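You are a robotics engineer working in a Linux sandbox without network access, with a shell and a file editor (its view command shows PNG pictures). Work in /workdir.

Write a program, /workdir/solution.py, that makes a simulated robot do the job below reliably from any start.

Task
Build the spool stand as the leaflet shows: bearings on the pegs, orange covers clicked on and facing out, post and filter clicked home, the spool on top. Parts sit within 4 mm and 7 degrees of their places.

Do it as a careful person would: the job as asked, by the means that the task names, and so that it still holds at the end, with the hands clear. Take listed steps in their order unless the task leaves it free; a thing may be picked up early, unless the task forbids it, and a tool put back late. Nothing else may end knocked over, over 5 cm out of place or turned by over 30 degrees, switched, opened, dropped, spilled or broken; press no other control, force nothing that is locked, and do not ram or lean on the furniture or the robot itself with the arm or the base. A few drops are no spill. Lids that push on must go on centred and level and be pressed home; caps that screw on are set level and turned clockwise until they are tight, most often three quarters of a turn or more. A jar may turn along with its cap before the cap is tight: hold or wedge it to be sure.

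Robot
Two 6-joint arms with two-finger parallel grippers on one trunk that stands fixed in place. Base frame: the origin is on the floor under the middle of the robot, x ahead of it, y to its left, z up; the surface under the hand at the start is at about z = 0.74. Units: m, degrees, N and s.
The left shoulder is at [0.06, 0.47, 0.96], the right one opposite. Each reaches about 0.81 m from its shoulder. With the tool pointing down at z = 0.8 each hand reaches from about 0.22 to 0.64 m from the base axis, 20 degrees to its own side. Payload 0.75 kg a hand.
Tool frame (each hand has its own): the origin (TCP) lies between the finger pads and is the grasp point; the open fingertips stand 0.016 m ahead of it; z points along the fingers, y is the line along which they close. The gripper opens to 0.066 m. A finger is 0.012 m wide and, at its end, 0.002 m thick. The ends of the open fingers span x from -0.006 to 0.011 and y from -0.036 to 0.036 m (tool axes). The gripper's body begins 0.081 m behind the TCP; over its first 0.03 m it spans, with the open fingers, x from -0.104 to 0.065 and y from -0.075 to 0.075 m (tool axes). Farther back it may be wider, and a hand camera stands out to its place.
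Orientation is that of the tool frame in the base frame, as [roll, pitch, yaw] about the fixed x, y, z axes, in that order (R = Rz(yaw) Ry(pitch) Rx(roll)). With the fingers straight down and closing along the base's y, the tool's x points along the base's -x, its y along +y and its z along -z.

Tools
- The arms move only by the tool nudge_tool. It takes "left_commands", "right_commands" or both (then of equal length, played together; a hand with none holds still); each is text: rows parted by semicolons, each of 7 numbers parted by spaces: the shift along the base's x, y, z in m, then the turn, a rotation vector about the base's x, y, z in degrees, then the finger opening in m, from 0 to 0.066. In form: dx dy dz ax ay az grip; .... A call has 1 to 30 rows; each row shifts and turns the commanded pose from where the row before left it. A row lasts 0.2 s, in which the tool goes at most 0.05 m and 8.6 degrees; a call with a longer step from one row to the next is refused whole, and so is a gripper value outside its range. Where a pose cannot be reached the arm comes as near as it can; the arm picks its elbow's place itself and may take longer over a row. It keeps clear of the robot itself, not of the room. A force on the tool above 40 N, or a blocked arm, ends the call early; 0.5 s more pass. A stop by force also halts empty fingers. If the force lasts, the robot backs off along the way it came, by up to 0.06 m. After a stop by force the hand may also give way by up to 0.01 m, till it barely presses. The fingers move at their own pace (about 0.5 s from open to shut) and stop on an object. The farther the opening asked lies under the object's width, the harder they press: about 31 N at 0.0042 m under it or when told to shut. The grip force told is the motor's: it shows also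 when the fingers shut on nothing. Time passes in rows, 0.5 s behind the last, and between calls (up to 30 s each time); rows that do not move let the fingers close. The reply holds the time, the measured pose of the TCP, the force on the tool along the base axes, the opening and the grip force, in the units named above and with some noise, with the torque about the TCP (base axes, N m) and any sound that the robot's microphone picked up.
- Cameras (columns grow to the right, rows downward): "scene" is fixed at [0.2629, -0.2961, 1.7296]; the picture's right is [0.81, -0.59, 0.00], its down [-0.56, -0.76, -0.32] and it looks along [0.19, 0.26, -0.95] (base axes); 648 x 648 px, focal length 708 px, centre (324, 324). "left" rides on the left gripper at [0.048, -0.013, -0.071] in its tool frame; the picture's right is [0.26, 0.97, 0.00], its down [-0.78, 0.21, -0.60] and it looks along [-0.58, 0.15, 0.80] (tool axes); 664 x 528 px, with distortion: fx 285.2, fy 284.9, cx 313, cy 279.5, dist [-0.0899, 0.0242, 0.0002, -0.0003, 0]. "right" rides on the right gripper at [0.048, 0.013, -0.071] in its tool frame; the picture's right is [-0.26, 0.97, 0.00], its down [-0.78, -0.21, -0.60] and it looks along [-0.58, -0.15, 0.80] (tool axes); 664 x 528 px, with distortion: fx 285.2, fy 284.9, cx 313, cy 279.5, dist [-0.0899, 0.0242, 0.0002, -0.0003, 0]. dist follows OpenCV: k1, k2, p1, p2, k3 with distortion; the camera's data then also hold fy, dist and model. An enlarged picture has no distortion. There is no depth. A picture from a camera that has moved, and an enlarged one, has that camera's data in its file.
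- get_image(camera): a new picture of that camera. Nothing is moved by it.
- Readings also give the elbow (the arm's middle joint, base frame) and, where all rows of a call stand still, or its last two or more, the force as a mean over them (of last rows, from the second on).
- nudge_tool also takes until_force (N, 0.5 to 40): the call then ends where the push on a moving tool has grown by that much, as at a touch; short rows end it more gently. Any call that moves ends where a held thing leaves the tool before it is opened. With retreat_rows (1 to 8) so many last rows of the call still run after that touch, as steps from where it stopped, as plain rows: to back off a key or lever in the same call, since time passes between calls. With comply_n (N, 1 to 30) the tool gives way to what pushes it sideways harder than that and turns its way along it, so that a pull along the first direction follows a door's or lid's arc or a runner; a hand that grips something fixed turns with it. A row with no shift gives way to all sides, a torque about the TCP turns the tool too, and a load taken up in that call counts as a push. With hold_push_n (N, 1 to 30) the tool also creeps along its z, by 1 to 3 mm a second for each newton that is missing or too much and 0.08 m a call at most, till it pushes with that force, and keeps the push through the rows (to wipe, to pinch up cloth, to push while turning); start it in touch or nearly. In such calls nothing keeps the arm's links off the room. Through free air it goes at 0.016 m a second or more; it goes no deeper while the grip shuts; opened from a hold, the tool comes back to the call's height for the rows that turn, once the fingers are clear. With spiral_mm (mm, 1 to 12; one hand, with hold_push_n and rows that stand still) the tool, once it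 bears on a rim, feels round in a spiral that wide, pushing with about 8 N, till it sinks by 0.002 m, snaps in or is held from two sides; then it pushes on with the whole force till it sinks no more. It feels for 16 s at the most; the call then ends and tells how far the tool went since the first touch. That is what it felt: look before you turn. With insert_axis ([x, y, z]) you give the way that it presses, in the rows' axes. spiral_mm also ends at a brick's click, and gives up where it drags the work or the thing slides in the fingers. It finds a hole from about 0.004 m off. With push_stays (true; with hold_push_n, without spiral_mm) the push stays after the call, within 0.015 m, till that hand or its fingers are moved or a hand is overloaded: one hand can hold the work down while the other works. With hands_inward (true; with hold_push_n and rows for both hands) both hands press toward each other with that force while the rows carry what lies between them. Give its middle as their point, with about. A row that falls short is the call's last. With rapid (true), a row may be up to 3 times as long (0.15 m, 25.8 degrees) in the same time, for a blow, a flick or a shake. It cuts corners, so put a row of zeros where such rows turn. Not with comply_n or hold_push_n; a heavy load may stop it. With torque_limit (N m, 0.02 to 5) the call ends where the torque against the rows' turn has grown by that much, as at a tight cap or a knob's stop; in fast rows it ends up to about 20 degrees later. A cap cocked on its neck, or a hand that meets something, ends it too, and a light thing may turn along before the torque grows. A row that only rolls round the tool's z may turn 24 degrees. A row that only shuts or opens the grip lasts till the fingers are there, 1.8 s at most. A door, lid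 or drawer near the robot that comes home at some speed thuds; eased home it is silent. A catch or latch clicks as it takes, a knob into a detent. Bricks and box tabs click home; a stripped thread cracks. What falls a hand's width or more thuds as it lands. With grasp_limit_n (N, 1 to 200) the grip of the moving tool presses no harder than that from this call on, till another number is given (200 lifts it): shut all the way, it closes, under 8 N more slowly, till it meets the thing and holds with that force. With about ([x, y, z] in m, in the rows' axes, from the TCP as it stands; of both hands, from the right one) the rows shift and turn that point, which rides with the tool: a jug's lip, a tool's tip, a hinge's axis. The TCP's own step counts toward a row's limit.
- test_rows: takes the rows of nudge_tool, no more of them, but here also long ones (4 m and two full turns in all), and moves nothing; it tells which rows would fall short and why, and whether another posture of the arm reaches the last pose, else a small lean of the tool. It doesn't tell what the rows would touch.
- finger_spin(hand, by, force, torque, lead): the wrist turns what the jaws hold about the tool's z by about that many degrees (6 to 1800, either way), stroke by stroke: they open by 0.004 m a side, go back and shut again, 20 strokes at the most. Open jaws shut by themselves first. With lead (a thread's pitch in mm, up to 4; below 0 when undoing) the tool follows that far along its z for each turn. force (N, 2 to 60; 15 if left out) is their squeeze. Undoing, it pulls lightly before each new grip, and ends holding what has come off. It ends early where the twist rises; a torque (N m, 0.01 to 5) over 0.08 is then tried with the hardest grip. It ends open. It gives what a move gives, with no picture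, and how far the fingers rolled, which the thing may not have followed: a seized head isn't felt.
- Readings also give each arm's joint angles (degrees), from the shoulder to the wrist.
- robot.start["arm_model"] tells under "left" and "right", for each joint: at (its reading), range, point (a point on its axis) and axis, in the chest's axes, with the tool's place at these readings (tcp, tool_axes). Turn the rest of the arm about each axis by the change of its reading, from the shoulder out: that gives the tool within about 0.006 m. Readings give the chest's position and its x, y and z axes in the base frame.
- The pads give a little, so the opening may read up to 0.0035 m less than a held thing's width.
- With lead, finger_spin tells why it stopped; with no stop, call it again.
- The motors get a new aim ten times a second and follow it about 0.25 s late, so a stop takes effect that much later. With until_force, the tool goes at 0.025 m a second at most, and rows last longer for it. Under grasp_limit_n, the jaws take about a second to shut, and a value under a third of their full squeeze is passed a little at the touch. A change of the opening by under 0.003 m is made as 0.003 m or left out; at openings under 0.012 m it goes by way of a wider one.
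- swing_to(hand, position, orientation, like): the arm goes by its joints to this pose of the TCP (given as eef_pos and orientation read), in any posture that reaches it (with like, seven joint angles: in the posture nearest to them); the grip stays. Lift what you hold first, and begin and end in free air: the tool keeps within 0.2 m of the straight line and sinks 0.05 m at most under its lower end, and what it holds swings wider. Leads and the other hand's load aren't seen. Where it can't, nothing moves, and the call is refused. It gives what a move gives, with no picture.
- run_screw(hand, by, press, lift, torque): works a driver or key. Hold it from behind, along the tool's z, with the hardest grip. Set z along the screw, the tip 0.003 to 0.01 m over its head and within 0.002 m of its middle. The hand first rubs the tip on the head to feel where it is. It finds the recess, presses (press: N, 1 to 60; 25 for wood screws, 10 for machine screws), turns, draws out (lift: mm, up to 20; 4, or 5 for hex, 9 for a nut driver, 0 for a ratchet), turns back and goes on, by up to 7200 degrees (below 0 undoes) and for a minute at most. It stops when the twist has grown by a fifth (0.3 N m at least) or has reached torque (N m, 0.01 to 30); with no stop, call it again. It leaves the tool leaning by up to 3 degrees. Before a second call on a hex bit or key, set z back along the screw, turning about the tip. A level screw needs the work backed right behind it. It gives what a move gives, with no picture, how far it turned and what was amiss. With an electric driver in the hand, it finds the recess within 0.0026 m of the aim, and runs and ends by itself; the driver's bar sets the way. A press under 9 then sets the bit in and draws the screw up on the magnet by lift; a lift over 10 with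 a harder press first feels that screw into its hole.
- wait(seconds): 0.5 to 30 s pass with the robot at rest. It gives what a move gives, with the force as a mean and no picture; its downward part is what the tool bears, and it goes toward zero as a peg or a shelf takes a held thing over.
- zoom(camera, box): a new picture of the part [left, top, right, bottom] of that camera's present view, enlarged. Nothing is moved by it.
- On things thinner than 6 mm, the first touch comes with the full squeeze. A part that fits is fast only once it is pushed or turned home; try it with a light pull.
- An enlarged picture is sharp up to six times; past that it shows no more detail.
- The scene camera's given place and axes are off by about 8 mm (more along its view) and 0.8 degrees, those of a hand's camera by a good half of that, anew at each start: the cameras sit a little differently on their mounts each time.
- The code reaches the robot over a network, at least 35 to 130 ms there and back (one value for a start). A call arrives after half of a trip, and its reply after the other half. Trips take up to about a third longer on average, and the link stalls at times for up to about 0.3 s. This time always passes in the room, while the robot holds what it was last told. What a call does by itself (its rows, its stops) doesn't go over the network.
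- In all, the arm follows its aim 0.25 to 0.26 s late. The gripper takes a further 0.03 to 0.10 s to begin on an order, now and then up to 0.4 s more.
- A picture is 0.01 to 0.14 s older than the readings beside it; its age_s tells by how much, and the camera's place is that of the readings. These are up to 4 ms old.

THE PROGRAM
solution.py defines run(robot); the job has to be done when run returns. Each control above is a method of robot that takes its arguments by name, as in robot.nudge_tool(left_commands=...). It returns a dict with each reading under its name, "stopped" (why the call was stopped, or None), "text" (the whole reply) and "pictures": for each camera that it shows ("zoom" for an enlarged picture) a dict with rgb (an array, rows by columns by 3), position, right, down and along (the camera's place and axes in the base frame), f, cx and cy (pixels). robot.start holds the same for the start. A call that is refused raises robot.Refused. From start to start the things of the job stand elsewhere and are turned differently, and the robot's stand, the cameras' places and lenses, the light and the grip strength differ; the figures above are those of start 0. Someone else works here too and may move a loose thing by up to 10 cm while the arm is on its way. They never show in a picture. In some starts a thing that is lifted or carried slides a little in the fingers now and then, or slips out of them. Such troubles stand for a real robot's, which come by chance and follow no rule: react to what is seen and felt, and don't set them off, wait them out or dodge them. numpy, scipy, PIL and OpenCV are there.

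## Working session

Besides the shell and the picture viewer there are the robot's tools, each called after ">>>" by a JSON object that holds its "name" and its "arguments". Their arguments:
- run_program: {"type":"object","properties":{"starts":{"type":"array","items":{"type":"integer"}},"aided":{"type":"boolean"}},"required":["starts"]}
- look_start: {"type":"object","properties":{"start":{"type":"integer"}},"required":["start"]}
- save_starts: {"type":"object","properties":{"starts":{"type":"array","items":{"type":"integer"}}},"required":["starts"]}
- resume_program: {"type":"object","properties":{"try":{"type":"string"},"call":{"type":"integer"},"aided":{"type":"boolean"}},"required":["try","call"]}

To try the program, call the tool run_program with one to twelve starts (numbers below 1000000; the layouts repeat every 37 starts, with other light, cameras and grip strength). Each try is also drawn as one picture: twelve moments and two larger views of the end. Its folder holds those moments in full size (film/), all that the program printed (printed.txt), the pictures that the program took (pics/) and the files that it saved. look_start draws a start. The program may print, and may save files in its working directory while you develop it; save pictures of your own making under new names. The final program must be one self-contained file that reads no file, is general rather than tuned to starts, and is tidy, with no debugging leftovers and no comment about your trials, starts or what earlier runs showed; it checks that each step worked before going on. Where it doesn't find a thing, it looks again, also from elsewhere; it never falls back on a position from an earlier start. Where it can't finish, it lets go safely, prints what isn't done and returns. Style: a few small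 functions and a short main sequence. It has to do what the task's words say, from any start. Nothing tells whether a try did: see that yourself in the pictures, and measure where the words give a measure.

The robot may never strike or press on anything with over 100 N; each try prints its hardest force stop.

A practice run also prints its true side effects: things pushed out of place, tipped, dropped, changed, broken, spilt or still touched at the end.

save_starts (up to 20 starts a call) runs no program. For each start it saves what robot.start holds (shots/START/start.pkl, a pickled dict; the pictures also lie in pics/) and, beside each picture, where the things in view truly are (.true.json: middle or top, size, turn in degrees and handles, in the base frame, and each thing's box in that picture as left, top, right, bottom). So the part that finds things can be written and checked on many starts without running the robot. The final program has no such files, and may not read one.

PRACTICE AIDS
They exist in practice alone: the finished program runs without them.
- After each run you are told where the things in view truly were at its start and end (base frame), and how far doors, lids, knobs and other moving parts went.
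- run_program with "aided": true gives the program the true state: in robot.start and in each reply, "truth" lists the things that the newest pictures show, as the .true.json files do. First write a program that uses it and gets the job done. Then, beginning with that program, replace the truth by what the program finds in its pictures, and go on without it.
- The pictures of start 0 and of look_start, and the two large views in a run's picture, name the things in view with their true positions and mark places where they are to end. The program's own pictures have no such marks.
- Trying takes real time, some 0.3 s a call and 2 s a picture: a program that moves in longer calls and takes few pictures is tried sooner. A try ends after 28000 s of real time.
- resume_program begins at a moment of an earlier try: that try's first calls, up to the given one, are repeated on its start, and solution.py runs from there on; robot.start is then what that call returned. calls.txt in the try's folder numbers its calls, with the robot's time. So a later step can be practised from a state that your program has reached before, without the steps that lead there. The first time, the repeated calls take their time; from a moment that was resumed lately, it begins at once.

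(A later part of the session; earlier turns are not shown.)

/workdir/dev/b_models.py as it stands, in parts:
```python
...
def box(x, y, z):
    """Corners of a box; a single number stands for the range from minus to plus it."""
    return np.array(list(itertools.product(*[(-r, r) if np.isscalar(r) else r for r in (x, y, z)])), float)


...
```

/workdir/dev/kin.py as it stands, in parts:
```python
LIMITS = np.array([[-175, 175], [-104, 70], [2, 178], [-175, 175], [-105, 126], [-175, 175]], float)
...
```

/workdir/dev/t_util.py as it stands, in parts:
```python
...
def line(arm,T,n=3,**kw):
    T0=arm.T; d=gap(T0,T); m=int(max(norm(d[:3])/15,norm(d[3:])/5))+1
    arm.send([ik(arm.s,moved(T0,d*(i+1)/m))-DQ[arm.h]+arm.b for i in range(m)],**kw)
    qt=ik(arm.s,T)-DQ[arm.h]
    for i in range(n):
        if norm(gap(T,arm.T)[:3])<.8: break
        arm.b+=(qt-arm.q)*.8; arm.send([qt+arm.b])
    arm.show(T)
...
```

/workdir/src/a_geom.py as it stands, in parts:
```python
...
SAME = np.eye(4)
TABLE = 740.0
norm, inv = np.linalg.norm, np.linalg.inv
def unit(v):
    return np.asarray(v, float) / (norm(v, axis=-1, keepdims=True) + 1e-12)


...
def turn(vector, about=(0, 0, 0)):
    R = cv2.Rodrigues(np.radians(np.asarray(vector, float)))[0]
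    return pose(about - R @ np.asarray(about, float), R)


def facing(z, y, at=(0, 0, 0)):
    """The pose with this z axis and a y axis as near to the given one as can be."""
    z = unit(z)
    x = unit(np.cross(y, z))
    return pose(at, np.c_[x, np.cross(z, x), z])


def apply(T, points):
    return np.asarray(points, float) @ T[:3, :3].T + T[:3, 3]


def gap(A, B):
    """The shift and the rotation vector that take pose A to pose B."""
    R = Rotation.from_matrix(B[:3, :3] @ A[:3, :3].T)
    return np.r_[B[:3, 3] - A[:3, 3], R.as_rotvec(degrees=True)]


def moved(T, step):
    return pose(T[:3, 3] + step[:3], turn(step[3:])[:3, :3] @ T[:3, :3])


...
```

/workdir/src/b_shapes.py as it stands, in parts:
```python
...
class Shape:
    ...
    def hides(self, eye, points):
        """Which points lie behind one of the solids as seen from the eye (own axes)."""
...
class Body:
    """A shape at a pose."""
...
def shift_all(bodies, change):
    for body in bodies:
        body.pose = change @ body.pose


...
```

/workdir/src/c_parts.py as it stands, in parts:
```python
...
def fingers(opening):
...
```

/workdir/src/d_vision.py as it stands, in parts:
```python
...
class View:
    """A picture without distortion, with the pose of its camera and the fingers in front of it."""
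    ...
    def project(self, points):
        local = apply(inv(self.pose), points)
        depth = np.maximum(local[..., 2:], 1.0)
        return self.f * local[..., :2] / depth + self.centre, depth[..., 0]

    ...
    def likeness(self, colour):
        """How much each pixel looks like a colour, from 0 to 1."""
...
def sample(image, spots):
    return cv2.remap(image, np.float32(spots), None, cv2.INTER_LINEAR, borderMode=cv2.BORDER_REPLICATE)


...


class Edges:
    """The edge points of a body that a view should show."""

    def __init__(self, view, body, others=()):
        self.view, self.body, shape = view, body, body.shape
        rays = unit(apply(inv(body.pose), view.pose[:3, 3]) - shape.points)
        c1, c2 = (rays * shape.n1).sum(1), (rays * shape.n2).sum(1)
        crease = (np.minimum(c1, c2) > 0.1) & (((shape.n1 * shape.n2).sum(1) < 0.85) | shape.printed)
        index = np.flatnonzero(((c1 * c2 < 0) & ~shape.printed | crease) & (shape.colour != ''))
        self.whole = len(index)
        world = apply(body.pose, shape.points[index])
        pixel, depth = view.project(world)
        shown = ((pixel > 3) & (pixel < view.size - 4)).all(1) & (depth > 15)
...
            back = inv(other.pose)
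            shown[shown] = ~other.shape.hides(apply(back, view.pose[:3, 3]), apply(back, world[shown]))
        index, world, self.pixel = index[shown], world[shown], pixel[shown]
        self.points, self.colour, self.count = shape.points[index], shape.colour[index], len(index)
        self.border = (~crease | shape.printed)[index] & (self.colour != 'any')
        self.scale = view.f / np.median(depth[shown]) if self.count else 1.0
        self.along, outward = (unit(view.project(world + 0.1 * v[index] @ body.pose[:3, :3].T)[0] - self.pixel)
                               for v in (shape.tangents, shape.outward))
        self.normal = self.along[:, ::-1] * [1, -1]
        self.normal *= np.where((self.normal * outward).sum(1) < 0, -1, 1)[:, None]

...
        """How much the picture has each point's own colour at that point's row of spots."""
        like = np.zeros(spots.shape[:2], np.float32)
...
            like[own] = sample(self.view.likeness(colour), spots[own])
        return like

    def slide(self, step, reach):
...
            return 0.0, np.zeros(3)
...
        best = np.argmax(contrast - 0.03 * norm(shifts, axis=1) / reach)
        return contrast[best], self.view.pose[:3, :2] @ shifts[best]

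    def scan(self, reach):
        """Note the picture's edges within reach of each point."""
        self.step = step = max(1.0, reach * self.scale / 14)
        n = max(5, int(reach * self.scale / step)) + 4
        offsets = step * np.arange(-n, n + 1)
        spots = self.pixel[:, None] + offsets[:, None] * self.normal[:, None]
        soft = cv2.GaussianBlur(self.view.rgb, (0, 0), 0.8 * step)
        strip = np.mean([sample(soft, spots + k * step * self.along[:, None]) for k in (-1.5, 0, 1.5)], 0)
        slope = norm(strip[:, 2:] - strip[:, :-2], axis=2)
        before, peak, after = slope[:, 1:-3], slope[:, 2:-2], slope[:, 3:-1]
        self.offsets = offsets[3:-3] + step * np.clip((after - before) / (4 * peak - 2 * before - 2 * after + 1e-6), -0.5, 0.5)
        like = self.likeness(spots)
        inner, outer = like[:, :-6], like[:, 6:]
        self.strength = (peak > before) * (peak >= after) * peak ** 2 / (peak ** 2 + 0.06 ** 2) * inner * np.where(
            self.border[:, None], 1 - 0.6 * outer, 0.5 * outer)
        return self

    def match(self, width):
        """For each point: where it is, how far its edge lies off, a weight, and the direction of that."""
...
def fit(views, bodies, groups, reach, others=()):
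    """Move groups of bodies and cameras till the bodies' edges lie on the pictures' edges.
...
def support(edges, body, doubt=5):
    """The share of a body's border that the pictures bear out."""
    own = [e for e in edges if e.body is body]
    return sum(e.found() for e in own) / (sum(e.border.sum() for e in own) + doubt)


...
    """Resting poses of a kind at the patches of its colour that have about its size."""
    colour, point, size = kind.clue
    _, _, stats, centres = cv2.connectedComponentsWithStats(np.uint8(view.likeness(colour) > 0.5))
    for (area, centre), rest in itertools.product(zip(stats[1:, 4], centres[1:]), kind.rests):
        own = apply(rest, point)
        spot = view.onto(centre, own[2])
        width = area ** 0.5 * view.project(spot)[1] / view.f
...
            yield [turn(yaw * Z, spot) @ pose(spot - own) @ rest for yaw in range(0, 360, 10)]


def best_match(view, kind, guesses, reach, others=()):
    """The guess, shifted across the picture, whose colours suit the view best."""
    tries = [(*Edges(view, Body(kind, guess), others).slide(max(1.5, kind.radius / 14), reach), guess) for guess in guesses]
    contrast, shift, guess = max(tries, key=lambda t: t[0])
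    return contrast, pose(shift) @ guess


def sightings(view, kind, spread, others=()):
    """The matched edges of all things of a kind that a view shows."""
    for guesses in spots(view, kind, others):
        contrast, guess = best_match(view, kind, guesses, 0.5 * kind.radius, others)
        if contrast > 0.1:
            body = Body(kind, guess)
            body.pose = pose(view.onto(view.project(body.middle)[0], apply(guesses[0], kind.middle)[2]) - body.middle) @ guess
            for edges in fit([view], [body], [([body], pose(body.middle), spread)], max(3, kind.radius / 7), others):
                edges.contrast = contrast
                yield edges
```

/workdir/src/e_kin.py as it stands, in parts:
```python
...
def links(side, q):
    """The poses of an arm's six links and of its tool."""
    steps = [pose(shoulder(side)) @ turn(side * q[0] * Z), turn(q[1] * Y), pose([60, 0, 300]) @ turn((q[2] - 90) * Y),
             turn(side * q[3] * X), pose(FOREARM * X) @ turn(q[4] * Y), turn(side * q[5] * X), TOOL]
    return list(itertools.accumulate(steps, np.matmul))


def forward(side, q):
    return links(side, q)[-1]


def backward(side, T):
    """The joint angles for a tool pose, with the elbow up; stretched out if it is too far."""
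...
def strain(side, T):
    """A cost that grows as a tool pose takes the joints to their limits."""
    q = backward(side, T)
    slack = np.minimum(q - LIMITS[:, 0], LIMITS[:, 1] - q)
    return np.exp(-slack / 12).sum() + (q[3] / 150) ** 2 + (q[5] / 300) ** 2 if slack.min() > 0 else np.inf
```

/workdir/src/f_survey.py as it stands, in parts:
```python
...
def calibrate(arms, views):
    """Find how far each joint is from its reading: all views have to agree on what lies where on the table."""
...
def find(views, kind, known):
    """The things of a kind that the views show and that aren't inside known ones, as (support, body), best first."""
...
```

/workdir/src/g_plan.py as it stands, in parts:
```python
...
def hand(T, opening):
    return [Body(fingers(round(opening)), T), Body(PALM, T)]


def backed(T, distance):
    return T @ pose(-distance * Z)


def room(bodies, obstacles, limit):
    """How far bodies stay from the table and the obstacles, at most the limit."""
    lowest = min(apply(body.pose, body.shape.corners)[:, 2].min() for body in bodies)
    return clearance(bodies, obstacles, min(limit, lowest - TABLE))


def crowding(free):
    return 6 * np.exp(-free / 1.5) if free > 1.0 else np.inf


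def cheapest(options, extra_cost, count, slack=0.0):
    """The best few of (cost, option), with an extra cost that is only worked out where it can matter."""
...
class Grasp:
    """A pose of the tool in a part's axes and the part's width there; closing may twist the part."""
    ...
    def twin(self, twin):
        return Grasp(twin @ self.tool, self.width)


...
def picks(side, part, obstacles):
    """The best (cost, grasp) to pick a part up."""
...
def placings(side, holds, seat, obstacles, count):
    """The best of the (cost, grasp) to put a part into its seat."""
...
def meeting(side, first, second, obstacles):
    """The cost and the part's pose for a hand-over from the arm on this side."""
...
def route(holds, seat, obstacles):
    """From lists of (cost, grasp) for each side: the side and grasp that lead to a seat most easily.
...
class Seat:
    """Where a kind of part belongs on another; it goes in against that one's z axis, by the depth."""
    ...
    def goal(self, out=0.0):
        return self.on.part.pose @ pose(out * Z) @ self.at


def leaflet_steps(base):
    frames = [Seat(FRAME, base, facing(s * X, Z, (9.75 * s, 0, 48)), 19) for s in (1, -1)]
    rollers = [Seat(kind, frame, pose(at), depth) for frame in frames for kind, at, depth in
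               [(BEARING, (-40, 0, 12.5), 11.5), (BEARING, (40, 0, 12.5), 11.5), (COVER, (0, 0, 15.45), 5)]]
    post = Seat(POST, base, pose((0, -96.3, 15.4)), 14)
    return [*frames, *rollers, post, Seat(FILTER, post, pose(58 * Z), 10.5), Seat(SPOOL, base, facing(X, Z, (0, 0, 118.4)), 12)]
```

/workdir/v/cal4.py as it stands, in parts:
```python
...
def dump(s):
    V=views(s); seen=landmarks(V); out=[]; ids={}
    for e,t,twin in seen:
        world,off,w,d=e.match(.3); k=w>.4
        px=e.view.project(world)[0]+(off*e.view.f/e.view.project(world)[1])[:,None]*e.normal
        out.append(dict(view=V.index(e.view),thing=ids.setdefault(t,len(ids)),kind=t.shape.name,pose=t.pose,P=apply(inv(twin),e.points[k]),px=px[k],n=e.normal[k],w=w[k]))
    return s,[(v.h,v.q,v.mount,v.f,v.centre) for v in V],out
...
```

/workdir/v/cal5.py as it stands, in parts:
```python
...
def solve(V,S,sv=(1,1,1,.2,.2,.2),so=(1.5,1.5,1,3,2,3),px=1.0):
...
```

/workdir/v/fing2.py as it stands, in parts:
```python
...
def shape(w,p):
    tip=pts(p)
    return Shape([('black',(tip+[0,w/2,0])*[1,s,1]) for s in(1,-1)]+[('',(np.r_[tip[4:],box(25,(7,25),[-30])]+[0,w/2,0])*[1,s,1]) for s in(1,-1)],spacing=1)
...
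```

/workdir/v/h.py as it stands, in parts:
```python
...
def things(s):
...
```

```bash
cd /workdir && python3 - <<'EOF'
s=open('src/d_vision.py').read()
a=s.index('    def likeness(self, spots)'); b=s.index('    def scan(')
s=s[:a]+'''    def likeness(self, spots, chosen=slice(None)):
        """How much the picture has each point's own colour at that point's row of spots."""
        like = np.zeros(spots.shape[:2], np.float32)
        for colour in set(self.colour[chosen]):
            own = self.colour[chosen] == colour
            like[own] = sample(self.view.likeness(colour), spots[own])
        return like

    def slide(self, step, reach):
        """The contrast across the borders at the best shift in the picture, and that shift in space."""
        chosen = np.flatnonzero(self.border)[::1 + self.border.sum() // 90]
        if len(chosen) < 8:
            return 0.0, np.zeros(3)
        steps = np.arange(-(reach // step), reach // step + 1) * step
        shifts = np.stack(np.meshgrid(steps, steps), 2).reshape(-1, 2)
        sides = [np.float32(self.pixel[chosen, None] + self.scale * (shifts + way * step * self.normal[chosen, None])) for way in (-1, 1)]
        inner, outer = (self.likeness(side, chosen) for side in sides)
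        change = np.square(np.subtract(*(sample(self.view.soft, side) for side in sides))) @ np.ones(3, np.float32)
        contrast = (inner - outer + 0.5 * inner * outer * change / (change + 0.15 ** 2)).mean(0)
        best = np.argmax(contrast - 0.03 * norm(shifts, axis=1) / reach)
        return contrast[best], self.view.pose[:3, :2] @ shifts[best]

'''+s[b:]
s=s.replace("def spots(view, kind):","def spots(view, kind, others):")
s=s.replace("""        if 0.45 < width / size < 1.8 and 215 < spot[0] < 850 and -750 < spot[1] < 430:
""","""        taken = any(other.shape.distance(apply(inv(other.pose), [spot]), 5) < 1 for other in others)
        if 0.45 < width / size < 1.8 and 215 < spot[0] < 850 and -750 < spot[1] < 430 and not taken:
""")
s=s.replace("in spots(view, kind):","in spots(view, kind, others):")
s=s.replace("Edges(view, Body(kind, guess), others).slide","Edges(view, Body(kind, guess), near).slide")
s=s.replace('''    """The guess, shifted across the picture, whose colours suit the view best."""
''','''    """The guess, shifted across the picture, whose colours suit the view best."""
    near = in_front(view, Body(kind, guesses[0]), others)
''')
s=s.replace("for other in {body, Body(view.fingers, view.pose @ inv(view.mount)), *others}:","for other in {body, Body(view.fingers, view.pose @ inv(view.mount)), *in_front(view, body, others)}:")
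s=s.replace("    near = in_front(view, Body(kind, guesses[0]), others)\n","").replace("guess), near)","guess), others)")
s=s.replace('''class Edges:''','''def in_front(view, body, others):
    """Those of the others that may hide some of a body."""
    eye = view.pose[:3, 3]
    ray = body.middle - eye
    return [other for other in others for way in [other.middle - eye]
            if norm(way - ray * np.clip(way @ ray / (ray @ ray), 0, 1)) < other.shape.radius + body.shape.radius]


class Edges:''')
open('src/d_vision.py','w').write(s)
EOF
cat > src/h_arm.py <<'EOF'


# -------------------------------------------------------------------- arms

# How far each joint's aim has to lead it before it moves, and how far a move of it then scatters.
PLAY = np.array([0.15, 0.8, 0.4, 0.16, 0.18, 0.12])
SCATTER = np.array([0.1, 0.13, 0.2, 0.13, 0.2, 0.2])


class Trouble(Exception):
    """A step has not worked."""


class Arm:
    """One arm with its gripper and camera. Poses and joint angles are the true ones, as far as known."""

    def __init__(self, cell, name, side):
        self.cell, self.name, self.side = cell, name, side
        self.offsets, self.sag = np.zeros(6), np.zeros(6)
        self.held = self.grasp = self.table_colour = None
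        self.opening = 66
        self.read(cell.robot.start)
        self.aim = self.reading
        self.lens = {key: value for key, value in cell.robot.start['pictures'][name].items() if key != 'rgb'}
        self.mount = inv(self.pose) @ facing(self.lens['along'], self.lens['down'], 1000 * self.lens['position'])

    def read(self, reply):
        axes = Rotation.from_euler('xyz', reply[self.name + '_orientation'], degrees=True).as_matrix()
        self.reading = backward(self.side, pose(1000 * np.array(reply[self.name + '_eef_pos']), axes))
        self.width, self.force = 1000 * reply[self.name + '_width'], np.array(reply[self.name + '_ft_force'])
        if self.held:
            self.held.pose = self.pose @ inv(self.grasp.tool)

    @property
    def q(self):
        return self.reading + self.offsets

    @property
    def pose(self):
        return forward(self.side, self.q)

    @property
    def other(self):
        return next(arm for arm in self.cell.arms if arm is not self)

    def bodies(self, q=None):
        """Hand, forearm and what is held, now or at other joint angles."""
        chain = links(self.side, self.q if q is None else q)
        load = [Body(self.held.shape, chain[-1] @ inv(self.grasp.tool))] if self.held else []
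        return [*hand(chain[-1], self.width), Body(WRIST, chain[3]), *load]

    def send(self, aims, rest=1, **options):
        """Lead the motors' aim through these joint angles; gives the last reply."""
        rows = []
        for aim in aims:
            for q in np.linspace(self.aim, aim, int(abs(aim - self.aim).max() / 4) + 2)[1:]:
                step = gap(forward(self.side, self.aim), forward(self.side, q))
                parts = int(max(norm(step[:3]) / 45, norm(step[3:]) / 8)) + 1
                rows += [step / parts] * parts
                self.aim = q
        rows = [' '.join(f'{v:.6f}' for v in (*row[:3] / 1000, *row[3:], self.opening / 1000)) for row in rows + [np.zeros(6)] * rest]
        for k in range(0, len(rows), 30):
            reply = self.cell.robot.nudge_tool(**{self.name + '_commands': ';'.join(rows[k:k + 30])}, **options)
            for arm in self.cell.arms:
                arm.read(reply)
            if reply['stopped']:
                self.aim = self.reading + self.sag
                raise Trouble(f'the {self.name} arm was stopped: {reply["stopped"]}')
        if self.held and not self.opening and self.width < self.grasp.width - 6:
            raise Trouble(f'the {self.held.shape.name} slipped out of the {self.name} hand')
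        return reply

    def follow(self, stops, learn=1.0):
        """Go through these joint angles, leading each joint by its play, and learn from the miss."""
        aims, q = [], self.q
        for stop in stops:
            lead = PLAY * np.sign(np.round(stop - q, 2))
            aims += [q + lead, stop + lead]
            q = stop
        reply = self.send([aim - self.offsets + self.sag for aim in aims])
        self.sag += learn * (lead != 0) * np.clip(q - self.q, -1.5, 1.5)
        return reply

    def slide(self, goal, learn=0.6):
        """Take the tool to a pose on a straight line."""
        start, step = self.pose, gap(self.pose, goal)
        n = int(max(norm(step[:3]) / 30, norm(step[3:]) / 10)) + 1
        return self.follow([backward(self.side, moved(start, step * (k + 1) / n)) for k in range(n)], learn)

    def settle(self, goal, tolerance, tries=8, spot=SAME, weights=np.diag([1, 1, 1, 0.6, 0.6, 0.6])):
        """Bring a spot that rides with the tool close to a pose, each time with as few joints as will do."""
        for _ in range(tries):
            miss = weights @ gap(self.pose @ spot, goal)
            if norm(miss) < tolerance:
                return True
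            J = weights @ np.array([gap(self.pose @ spot, forward(self.side, self.q + 0.01 * e) @ spot) for e in np.eye(6)]).T / 0.01
            options = []
            for used in itertools.product((0, 1), repeat=6):
                step = np.linalg.solve((J * used).T @ (J * used) + 0.05 * np.eye(6), (J * used).T @ miss)
                options.append((norm(miss - J @ step) ** 2 + norm(J * used * SCATTER) ** 2, step))
            self.follow([self.q + min(options[1:], key=lambda o: o[0])[1]], 0.4)
        return norm(weights @ gap(self.pose @ spot, goal)) < tolerance

    def travel(self, goal):
        """Take the tool to a pose through free air, over what is in the way."""
        obstacles = self.cell.obstacles(self.held) + self.other.bodies()
        ends = self.q, backward(self.side, goal)
        margin = min(25, *(0.7 * room(self.bodies(q), obstacles, 40) for q in ends))
        for first, second in sorted(itertools.product([0, 40, 90, 160, 240], repeat=2), key=sum):
            raised = [np.clip(backward(self.side, pose(lift * Z) @ T), *LIMITS.T) for lift, T in ((first, self.pose), (second, goal)) if lift]
            stops = [ends[0], *raised, ends[1]]
            path = np.vstack([np.linspace(a, b, int(norm((b - a) * [1, 1, 1, 0.4, 0.4, 0.25]) / 1.5) + 2) for a, b in zip(stops, stops[1:])])
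            if all(room(self.bodies(q), obstacles, 30) >= margin for q in np.r_[path[3::7], path]):
                return self.follow(stops[1:])
        raise Trouble(f'the {self.name} arm has no free way')

    def grip(self, opening):
        self.opening = opening
        return self.send([], rest=3)

    def picture(self, points=None):
        """An undistorted picture, enlarged on some points."""
        frame = [0, 0, 664, 528]
        if points is not None:
            local = apply(inv(self.pose @ self.mount), points)
            rays = np.clip(local[:, :2] / np.maximum(local[:, 2:], 10), -1.3, 1.3)
            r2 = (rays ** 2).sum(1, keepdims=True)
            pixels = self.lens['f'] * rays * (1 + self.lens['dist'][0] * r2 + self.lens['dist'][1] * r2 ** 2)
            middle = np.clip((pixels.min(0) + pixels.max(0)) / 2 + [self.lens['cx'], self.lens['cy']], 40, [624, 488])
            half = np.maximum(np.ptp(pixels, axis=0) / 2 + 4, 55)
            frame = np.clip(np.r_[middle - half, middle + half], 0, frame[2:] * 2).astype(int).tolist()
        return self.cell.robot.zoom(camera=self.name, box=frame)['pictures']['zoom']

    def view(self, picture):
        view = View(picture, self.table_colour, self.pose @ self.mount, self.mount, fingers(round(self.width)))
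        view.arm, view.reading = self, self.reading
        return view

    def look(self, points=None):
        return self.view(self.picture(points))
EOF
cat > src/i_cell.py <<'EOF'


# -------------------------------------------------------------------- cell

def looking_down(side, x, y, z, pitch=3):
    return pose([x, -side * y, z]) @ turn(-pitch * Y) @ facing(-Z, Y)


def around(body, margin):
    return apply(body.pose, box(*zip(body.shape.low - margin, body.shape.high + margin)))


class Cell:
    """The robot and what it knows of the things on the table."""

    POSTS = [(330, 130, 1020), (420, 110, 980, 30), (400, 320, 1060, 30), (310, 340, 1000)]

    def __init__(self, robot):
        self.robot = robot
        self.arms = [Arm(self, 'left', -1), Arm(self, 'right', 1)]
        self.things, self.fixed = [], [STAND]
        self.base = Seat(BASE, None, SAME, 0)
        self.seats = leaflet_steps(self.base)

    def arm(self, side):
        return self.arms[side > 0]

    def obstacles(self, *apart_from):
        return [body for body in self.things + self.fixed if body not in apart_from]

    def stand(self):
        """The base and all that is on it."""
        return [seat.part for seat in [self.base, *self.seats] if seat.part]

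    def park(self, arm):
        arm.travel(looking_down(arm.side, 290, 400, 1040))

    def first_views(self, arm):
        """Pictures of the table from one hand; they also show its camera's tint and true place."""
        shots = []
        for post in self.POSTS:
            arm.travel(looking_down(arm.side, *post))
            shots.append((arm.picture(), arm.reading))
        arm.table_colour = np.median(np.vstack([picture['rgb'][20:200].reshape(-1, 3) for picture, _ in shots[:2]]), 0)
        views = [View(picture, arm.table_colour, arm.mount, SAME, None) for picture, _ in shots]
        own = Body(fingers(round(arm.width)), SAME)
        own.pose = pose(Edges(views[0], own).slide(1, 14)[1])
        fit(views, [own], [([own], SAME, [6, 6, 6, 0.4, 0.4, 0.4])], 6)
        arm.mount = inv(own.pose) @ arm.mount
        for view, (_, reading) in zip(views, shots):
            view.arm, view.reading, view.mount, view.fingers = arm, reading, arm.mount, own.shape
            view.pose = forward(arm.side, reading) @ arm.mount
        self.park(arm)
        return views

    def survey(self):
        for arm in self.arms:
            self.park(arm)
        views = [view for arm in self.arms for view in self.first_views(arm)]
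        calibrate(self.arms, views)
        for kind, count in [(BASE, 1), (SPOOL, 1), (LEAFLET, 1), (RACK, 1), (FRAME, 2), (COVER, 2), (FILTER, 1), (BEARING, 4), (HELD_POST, 1)]:
            for _, body in find(views, kind, self.obstacles())[:count]:
                self.note(body)
        self.base.part = self.loose(BASE)[0]
        leftmost = max(body.middle[1] for body in self.things if body.shape is not LEAFLET)
        self.fixed.append(Body(NEIGHBOUR, pose((leftmost + 110) * Y)))

    def note(self, body):
        if body.shape is HELD_POST:
            self.things += [Body(HOLDER, body.pose), Body(POST, body.pose @ pose(5.5 * Z))]
        else:
            self.things.append(body)
        if body.shape is SPOOL:
            self.things.append(Body(CHOCK, facing(Z, body.pose[:3, 2], [*body.pose[:2, 3], TABLE])))

    def loose(self, kind):
        return [body for body in self.things if body.shape is kind and body not in self.stand()]

    def spot(self, view, body, group, reach, swings=(SAME,)):
        """Fit a body that is within reach of where it is thought to be; gives the share of it that was seen."""
        members, pivot, _ = group
        others = self.obstacles(body) + view.arm.other.bodies()[:2]
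        guesses = [pivot @ swing @ inv(pivot) @ body.pose for swing in swings]
        shift_all(members, best_match(view, body.shape, guesses, reach, others)[1] @ inv(body.pose))
        return support(fit([view], [body], [group], 4, others), body)
EOF
cat > src/j_skills.py <<'EOF'


# ------------------------------------------------------------------ skills

def check_hold(arm):
    """Look how the part really sits in the fingers."""
    part = arm.held
    pads = arm.pose @ pose([3.6, 0, 12])
    share = arm.cell.spot(arm.look(around(part, 8)), part, ([part], pads, [3, 1, 3, 2, 5, 2]), 7,
                          [turn(a * Y) for a in (0, -8, 8)])
    arm.grasp = Grasp(inv(part.pose) @ arm.pose, arm.grasp.width)
    return share


def take(arm, part, grasp, spread):
    """Close in on a part by sight and grip it."""
    cell = arm.cell
    arm.opening = grasp.opening
    arm.travel(backed(grasp.on(part), 50))
    for distance, reach in ((22, 14), (0, 4)):
        share = cell.spot(arm.look(around(part, reach + 3)), part, ([part], pose(part.middle), spread), reach)
        if share < 0.25:
            raise Trouble(f'the {part.shape.name} is not where it was')
        arm.slide(backed(grasp.on(part), distance))
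        arm.settle(backed(grasp.on(part), distance), 1.2, 3)
    arm.grip(0)
    if abs(arm.width + 1 - grasp.width) > 3:
        raise Trouble(f'the grip on the {part.shape.name} missed')


def pick(arm, part, grasp):
    arm.cell.park(arm.other)
    take(arm, part, grasp, [6, 6, 1.5, 0.7, 0.7, 6])
    arm.held, arm.grasp = part, Grasp(grasp.tool, grasp.width)
    arm.slide(pose(20 * Z) @ arm.pose)
    arm.slide(pose(35 * Z) @ arm.pose)
    check_hold(arm)


def hand_over(giver, grasp):
    cell, taker, part = giver.cell, giver.other, giver.held
    _, place = meeting(giver.side, giver.grasp, grasp, cell.obstacles(part))
    giver.travel(place @ giver.grasp.tool)
    check_hold(giver)
    before = giver.grasp
    giver.held = None
    take(taker, part, grasp, [5, 5, 5, 1.5, 1.5, 1.5])
    taker.held, taker.grasp = part, Grasp(grasp.tool, grasp.width)
    giver.grip(before.opening)
    giver.slide(backed(giver.pose, 50))
    giver.opening = 66
    cell.park(giver)
    check_hold(taker)


def fetch(cell, seat):
    """Get a part into a hand, in a grasp that suits its seat."""
    options = [(*route({side: picks(side, part, cell.obstacles(part)) for side in (1, -1)}, seat, cell.obstacles(part)), part)
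               for part in cell.loose(seat.kind)[:1]]
    cost, (side, grasp, then), part = min(options, key=lambda o: o[0])
    arm = cell.arm(side)
    pick(arm, part, grasp)
    for _ in range(5):
        cost, (side, grasp, then) = route({arm.side: [(0, arm.grasp)]}, seat, cell.obstacles(part))
        if then is None:
            return arm
        hand_over(arm, then)
        arm = arm.other
    raise Trouble('no grasp')


def watch(arm, seat):
    """Take the free hand's camera to where it sees a seat well, and from another side than the working hand's."""
    cell, worker = arm.cell, arm.other
    ready = Body(seat.kind, seat.goal(seat.depth + 2))
    tool = ready.pose @ worker.grasp.tool
    working = [body for T in (tool, backed(tool, 60), seat.goal() @ worker.grasp.tool) for body in hand(T, worker.width)]
    points = apply(ready.pose, ready.shape.skin[::1 + len(ready.shape.skin) // 60])
    middle, others = seat.goal(seat.depth / 2)[:3, 3], cell.obstacles(worker.held, seat.on.part)
    own_ray = unit(middle - (tool @ worker.mount)[:3, 3])
    options = []
    for heading, slope, distance in itertools.product(range(0, 360, 15), (15, 27, 40), (210, 280, 360, 450)):
        ray = (turn(heading * Z) @ turn(slope * Y))[:3, 0]
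        T = facing(ray, -Z, middle - distance * ray) @ turn(15 * arm.side * Z) @ inv(arm.mount)
        options.append((strain(arm.side, T) + 3 * (ray @ own_ray) ** 2 + distance / 200, T))

    def extra_cost(T):
        eye, hidden = (T @ arm.mount)[:3, 3], np.zeros(len(points), bool)
        for other in others + working[:2]:
            hidden |= other.shape.hides(apply(inv(other.pose), eye), apply(inv(other.pose), points))
        return 4 * hidden.mean() + crowding(room(hand(T, 66), others + working, 50) - 35)
    arm.opening = 66
    arm.travel(cheapest(options, extra_cost, 1)[0][1])


def gauge(arm, seat, reach):
    """Look with both hands at how a part stands to its seat."""
    cell, part, stand = arm.cell, arm.held, arm.cell.stand()
    points = np.r_[around(part, reach + 4), around(Body(part.shape, seat.goal()), reach + 12)]
    views = [eye.look(points) for eye in (arm, arm.other)]
    groups = [(stand, cell.base.part.pose, [4, 4, 2, 0.5, 0.5, 2]), ([views[1]], pose(part.middle), [5, 5, 5, 0.7, 0.7, 0.7]),
              ([part], arm.pose @ pose([3.6, 0, 12]), [2, 0.7, 2, 1.5, 3, 1.5])]
    groups += [([body], body.pose, [0.6, 0.6, 0.6, 1.2, 0.5, 0.5]) for body in stand[1:]]
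    edges = fit(views, [part, *stand], groups, reach, cell.obstacles() + arm.bodies()[:2])
    arm.grasp = Grasp(inv(part.pose) @ arm.pose, arm.grasp.width)
    return edges


def offer(arm, seat):
    """Bring the held part close in front of its seat."""
    cell, part = arm.cell, arm.held
    twins = [(0, arm.grasp.twin(twin)) for twin in part.shape.twins]
    arm.grasp = placings(arm.side, twins, seat, cell.obstacles(part), 1)[0][1]
    part.pose = arm.pose @ inv(arm.grasp.tool)
    arm.travel(pose(45 * Z) @ seat.goal(seat.depth + 8) @ arm.grasp.tool)
    base = cell.base.part
    cell.spot(arm.look(), base, (cell.stand(), base.pose, [8, 8, 2, 0.5, 0.5, 4]), 20)
    watch(arm.other, seat)
    arm.slide(seat.goal(seat.depth + 6) @ arm.grasp.tool)
    view = arm.other.look(around(base, 10))
    cell.spot(view, base, ([Body(BASE, base.pose)], base.pose, [8, 8, 4, 0.5, 0.5, 2]), 15)
EOF
```

```text
(no output)
```

```bash
cd /workdir && python3 - <<'EOF'
s=open('src/j_skills.py').read()
a=s.index('    view = arm.other.look(around(base, 10))')
s=s[:a]+'''    view = arm.other.look(around(base, 10))
    seen = Body(BASE, base.pose)
    cell.spot(view, seen, ([seen], base.pose, [8, 8, 4, 0.5, 0.5, 2]), 15, apart_from=base)
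    arm.other.drift = base.pose @ inv(seen.pose)


def aim_at(arm, seat, out, tolerance, tries):
    part = arm.held
    lever = max(0.4, np.radians(part.shape.radius))
    way = seat.on.part.pose[:3, 2]
    weights = np.diag([1, 1, 1, lever, lever, lever])
    weights[:3, :3] -= 0.5 * np.outer(way, way)
    return arm.settle(seat.goal(out), tolerance, tries, inv(arm.grasp.tool), weights)


def miss(seat, part):
    """How a part stands off its seat, in the axes of what the seat is on."""
    back = inv(seat.on.part.pose)
    return gap(seat.at, back @ part.pose)
'''
s=s.replace("    arm.grasp = Grasp(inv(part.pose) @ arm.pose, arm.grasp.width)\n    return edges","    arm.grasp = Grasp(inv(part.pose) @ arm.pose, arm.grasp.width)\n    arm.other.drift = views[1].pose @ inv(arm.other.pose @ arm.other.mount)\n    return edges")
open('src/j_skills.py','w').write(s)
s=open('src/i_cell.py').read()
s=s.replace("swings=(SAME,)):","swings=(SAME,), apart_from=None):").replace("self.obstacles(body) + view","self.obstacles(body, apart_from) + view")
open('src/i_cell.py','w').write(s)
s=open('src/h_arm.py').read()
s=s.replace("        rows = []\n","        rows, self.drift = [], SAME\n").replace("self.table_colour, self.pose @ self.mount,","self.table_colour, self.drift @ self.pose @ self.mount,").replace("        self.opening = 66\n        self.read","        self.opening, self.drift = 66, SAME\n        self.read")
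open('src/h_arm.py','w').write(s)
s=open('src/d_vision.py').read()
s=s.replace("for other in {body, Body(view.fingers, view.pose @ inv(view.mount)), *in_front(view, body, others)}:","for other in {body, *in_front(view, body, [*others, Body(view.fingers, view.pose @ inv(view.mount))])}:")
open('src/d_vision.py','w').write(s)
s=open('src/i_cell.py').read()
s=s.replace("View(picture, arm.table_colour, arm.mount, SAME, None)","View(picture, arm.table_colour, arm.mount, inv(arm.mount), fingers(66))")
open('src/i_cell.py','w').write(s)
EOF
cat > dev/dbg2.py <<'EOF'

# ---- development harness
import pickle, io, time, base64, traceback, sys
np.set_printoptions(suppress=True, precision=1, linewidth=220)
LOG = open('log.txt', 'w'); T0 = time.process_time(); NPIC = [0]; G = globals(); LAST = {}
def log(*a): print('%4d %5.0f' % (LAST.get('n', 0), time.process_time() - T0), *a, file=LOG, flush=True)
class Proxy:
    def __init__(s, r): s.r = r; s.start = r.start; s.Refused = r.Refused
    def __getattr__(s, k):
        def f(**kw):
            rep = getattr(s.r, k)(**kw); LAST['n'] = LAST.get('n', 0) + 1
            if 'truth' in rep and k in ('zoom', 'get_image'): LAST['truth'] = rep['truth']
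            if k not in ('zoom', 'get_image'):
                for l in rep['text'].split('\n'):
                    if not l.startswith(('t:', 'left_', 'right_', 'chest')) and l.strip(): log('   >', l[:200])
            return rep
        return f
def overlay(view, edges):
    im = np.ascontiguousarray((np.clip(view.rgb * .62, 0, 1) ** .7 * 255).astype(np.uint8))
    for e in edges:
        if e.view is not view or not e.count: continue
        world, off, w, _ = e.match(0.3)
        for u, k in zip(view.project(world)[0], w):
            cv2.circle(im, tuple(int(round(a * 16)) for a in np.clip(u, -999, 9999)), 14, (255, 0, 255) if k > .4 else (0, 0, 255), -1, cv2.LINE_AA, 4)
    return im
_fit = fit; DATA = []
def fit(views, bodies, groups, reach, others=()):
    caller = sys._getframe(1).f_code.co_name
    before = [inv(g[1]) @ g[0][0].pose for g in groups]
    edges = _fit(views, bodies, groups, reach, others)
    if caller not in ('sightings', 'find'):
        NPIC[0] += 1; name = 'f%03d' % NPIC[0]
        ims = [overlay(v, edges) for v in views[:2]]; h = max(i.shape[0] for i in ims)
        cv2.imwrite(name + '.jpg', np.hstack([np.pad(i, ((0, h - len(i)), (0, 0), (0, 0))) for i in ims])[..., ::-1], [1, 88])
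        log('  fit', name, caller, ' '.join('%s %.2f' % (getattr(b.shape, 'name', 'fing')[:3], support(edges, b)) for b in bodies[:5]),
            *[gap(b, pose(b[:3, 3]) @ pose((inv(g[1]) @ g[0][0].pose @ inv(b))[:3, 3], (inv(g[1]) @ g[0][0].pose)[:3, :3])) for b, g in list(zip(before, groups))[:3]])
    return edges
def wrap(owner, name, after=None):
    f = getattr(owner, name) if owner else G[name]
    def g(*a, **k):
        r = f(*a, **k)
        after(r, *a)
        return r
    setattr(owner, name, g) if owner else G.__setitem__(name, g)
wrap(Arm, 'travel', lambda r, s, goal: log(' travel', s.name, goal[:3, 3], 'miss', gap(goal, s.pose), 'q', s.q.round()))
wrap(Arm, 'slide', lambda r, s, goal, *a: log(' slide', s.name, goal[:3, 3], 'miss', gap(goal, s.pose), 'F', s.force))
wrap(Arm, 'settle', lambda r, s, goal, tol, tries=8, spot=SAME, *a: log(' settle', s.name, r, 'miss', gap(goal, s.pose @ spot), 'F', s.force))
wrap(Arm, 'grip', lambda r, s, o: log(' grip', s.name, o, '%.1f' % s.width, 'F', s.force))
def gdesc(g): return 'None' if g is None else 'at %s z %s y %s w %.0f tw %s' % (g.tool[:3, 3], g.tool[:3, 2], g.tool[:3, 1], g.width, g.twist)
wrap(None, 'route', lambda r, h, seat, *a: log('route', seat.kind.name, '%.1f' % r[0], *([r[1][0], gdesc(r[1][1]), '=>', gdesc(r[1][2])] if r[1] else [])))
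wrap(None, 'check_hold', lambda r, arm: log('  hold', arm.name, gdesc(arm.grasp)))
wrap(None, 'calibrate', lambda r, arms, v: log('offsets', *[a.offsets for a in arms]))
def tru(names=None):
    for t in LAST.get('truth', []):
        if names is None or any(n in t['name'] for n in names): log('   T', t['name'], np.array(t['centre']) * 1e3, t.get('yaw'), t.get('tilt'), t.get('foot_top_z'))
class Pk(pickle.Pickler):
    def persistent_id(s, o):
        if isinstance(o, Proxy): return 'ROBOT'
        if isinstance(o, (Shape, type)) or o is STAND: return next((k for k, v in G.items() if v is o), None)
def save(cell, tag):
    b = io.BytesIO(); Pk(b).dump(cell); open('state_%s_%d.pkl' % (tag, LAST['n']), 'wb').write(b.getvalue())
def load(robot):
    class Up(pickle.Unpickler):
        def persistent_load(s, k): return robot if k == 'ROBOT' else G[k]
    cell = Up(io.BytesIO(base64.b64decode(STATE))).load(); LAST['n'] = STATE_N
    for a, b in zip(cell.seats, leaflet_steps(cell.base)): a.at, a.depth = b.at, b.depth
    return cell
def run(robot):
    robot = Proxy(robot)
    try: experiment(robot)
    except Exception: log(traceback.format_exc()); print(traceback.format_exc()[-300:])
EOF
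cat > mk.sh <<'EOF'
#!/bin/bash
# mk.sh experiment.py [state.pkl]
cd /workdir; cat src/*.py dev/dbg2.py dev/$1 > solution.py
if [ -n "$2" ]; then python3 - "$2" >> solution.py <<'EOP'
import sys,base64
print('\nSTATE=%r\nSTATE_N=%s'%(base64.b64encode(open(sys.argv[1],'rb').read()).decode(),sys.argv[1][:-4].split('_')[-1]))
EOP
else echo -e "\nSTATE=None" >> solution.py; fi
python3 -c "import ast;ast.parse(open('solution.py').read())"
EOF
cat > dev/e1.py <<'EOF'
def experiment(robot):
    if STATE: cell = load(robot)
    else:
        cell = Cell(robot); cell.survey(); save(cell, 'survey')
        for b in cell.things: log(b.shape.name, b.middle)
    for i, seat in enumerate(cell.seats[:2]):
        if seat.part: continue
        arm = next((a for a in cell.arms if a.held), None) or fetch(cell, seat); part = arm.held; save(cell, 'held%d' % i)
        offer(arm, seat)
        def g(reach): gauge(arm, seat, reach); log('MISS', miss(seat, part)); tru(['frame', 'base'])
        g(4); arm.slide(seat.goal(seat.depth + 3) @ arm.grasp.tool); aim_at(arm, seat, seat.depth + 3, 1, 4)
        g(2); aim_at(arm, seat, seat.depth + 1, .6, 12)
        for out in (seat.depth - 4, 8, 2, -2, -5, -9):
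            arm.slide(seat.goal(out) @ arm.grasp.tool, 0)
            if out in (8, -2, -9): g(2)
        arm.slide(arm.pose, 0); arm.held = None; seat.part = part
        arm.grip(arm.grasp.width + 6); arm.slide(backed(arm.pose, 50)); arm.opening = 66
        arm.look(); tru(['frame', 'base']); save(cell, 'done%d' % i)
EOF
./mk.sh e1.py
```

```text
(no output)
```

>>> {"name": "run_program", "arguments": {"starts": [11], "aided": true}}

```text
start 11: the program ran to its end; ended at 264 s after 163 calls; force stops 0; side effects: none; picture: runs/012_start11/film.png
truly, at the start (base frame, m): stand base middle [0.383, -0.115, 0.756], turned 89.0 degrees; roller frame middle [0.536, 0.338, 0.75], turned 112.0 degrees; ball bearing middle [0.49, 0.225, 0.755], turned -90.0 degrees; ball bearing middle [0.49, 0.173, 0.755], turned -90.0 degrees; roller frame middle [0.552, 0.086, 0.75], turned 94.0 degrees; ball bearing middle [0.49, 0.121, 0.755], turned -90.0 degrees; ball bearing middle [0.49, 0.069, 0.755], turned -90.0 degrees; small spool middle [0.47, -0.326, 0.817], turned -1.0 degrees; frame cover middle [0.392, 0.089, 0.744], turned 51.0 degrees; frame cover middle [0.302, 0.197, 0.744], turned 150.0 degrees; guide post middle [0.301, -0.276, 0.78], turned -96.0 degrees; dust filter middle [0.399, -0.254, 0.751], turned -16.0 degrees; post holder middle [0.301, -0.276, 0.749], turned -96.0 degrees; bearing rack middle [0.49, 0.147, 0.748], turned -90.0 degrees; spool chock middle [0.47, -0.326, 0.75], turned -91.0 degrees
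truly, at the end (base frame, m): stand base middle [0.383, -0.115, 0.756], turned 89.0 degrees; roller frame middle [0.361, -0.135, 0.779], turned -1.0 degrees; ball bearing middle [0.49, 0.225, 0.755], turned -90.0 degrees; ball bearing middle [0.49, 0.173, 0.755], turned -90.0 degrees; roller frame middle [0.374, -0.056, 0.765], turned 164.0 degrees; ball bearing middle [0.49, 0.121, 0.755], turned -90.0 degrees; ball bearing middle [0.49, 0.069, 0.755], turned -90.0 degrees; small spool middle [0.47, -0.326, 0.817], turned -1.0 degrees; frame cover middle [0.392, 0.089, 0.744], turned 51.0 degrees; frame cover middle [0.302, 0.197, 0.744], turned 150.0 degrees; guide post middle [0.301, -0.276, 0.78], turned -96.0 degrees; dust filter middle [0.399, -0.254, 0.751], turned -16.0 degrees; post holder middle [0.301, -0.276, 0.749], turned -96.0 degrees; bearing rack middle [0.49, 0.147, 0.748], turned -90.0 degrees; spool chock middle [0.47, -0.326, 0.75], turned -91.0 degrees; leaflet middle [0.759, -0.11, 0.873], turned -108.0 degrees
```

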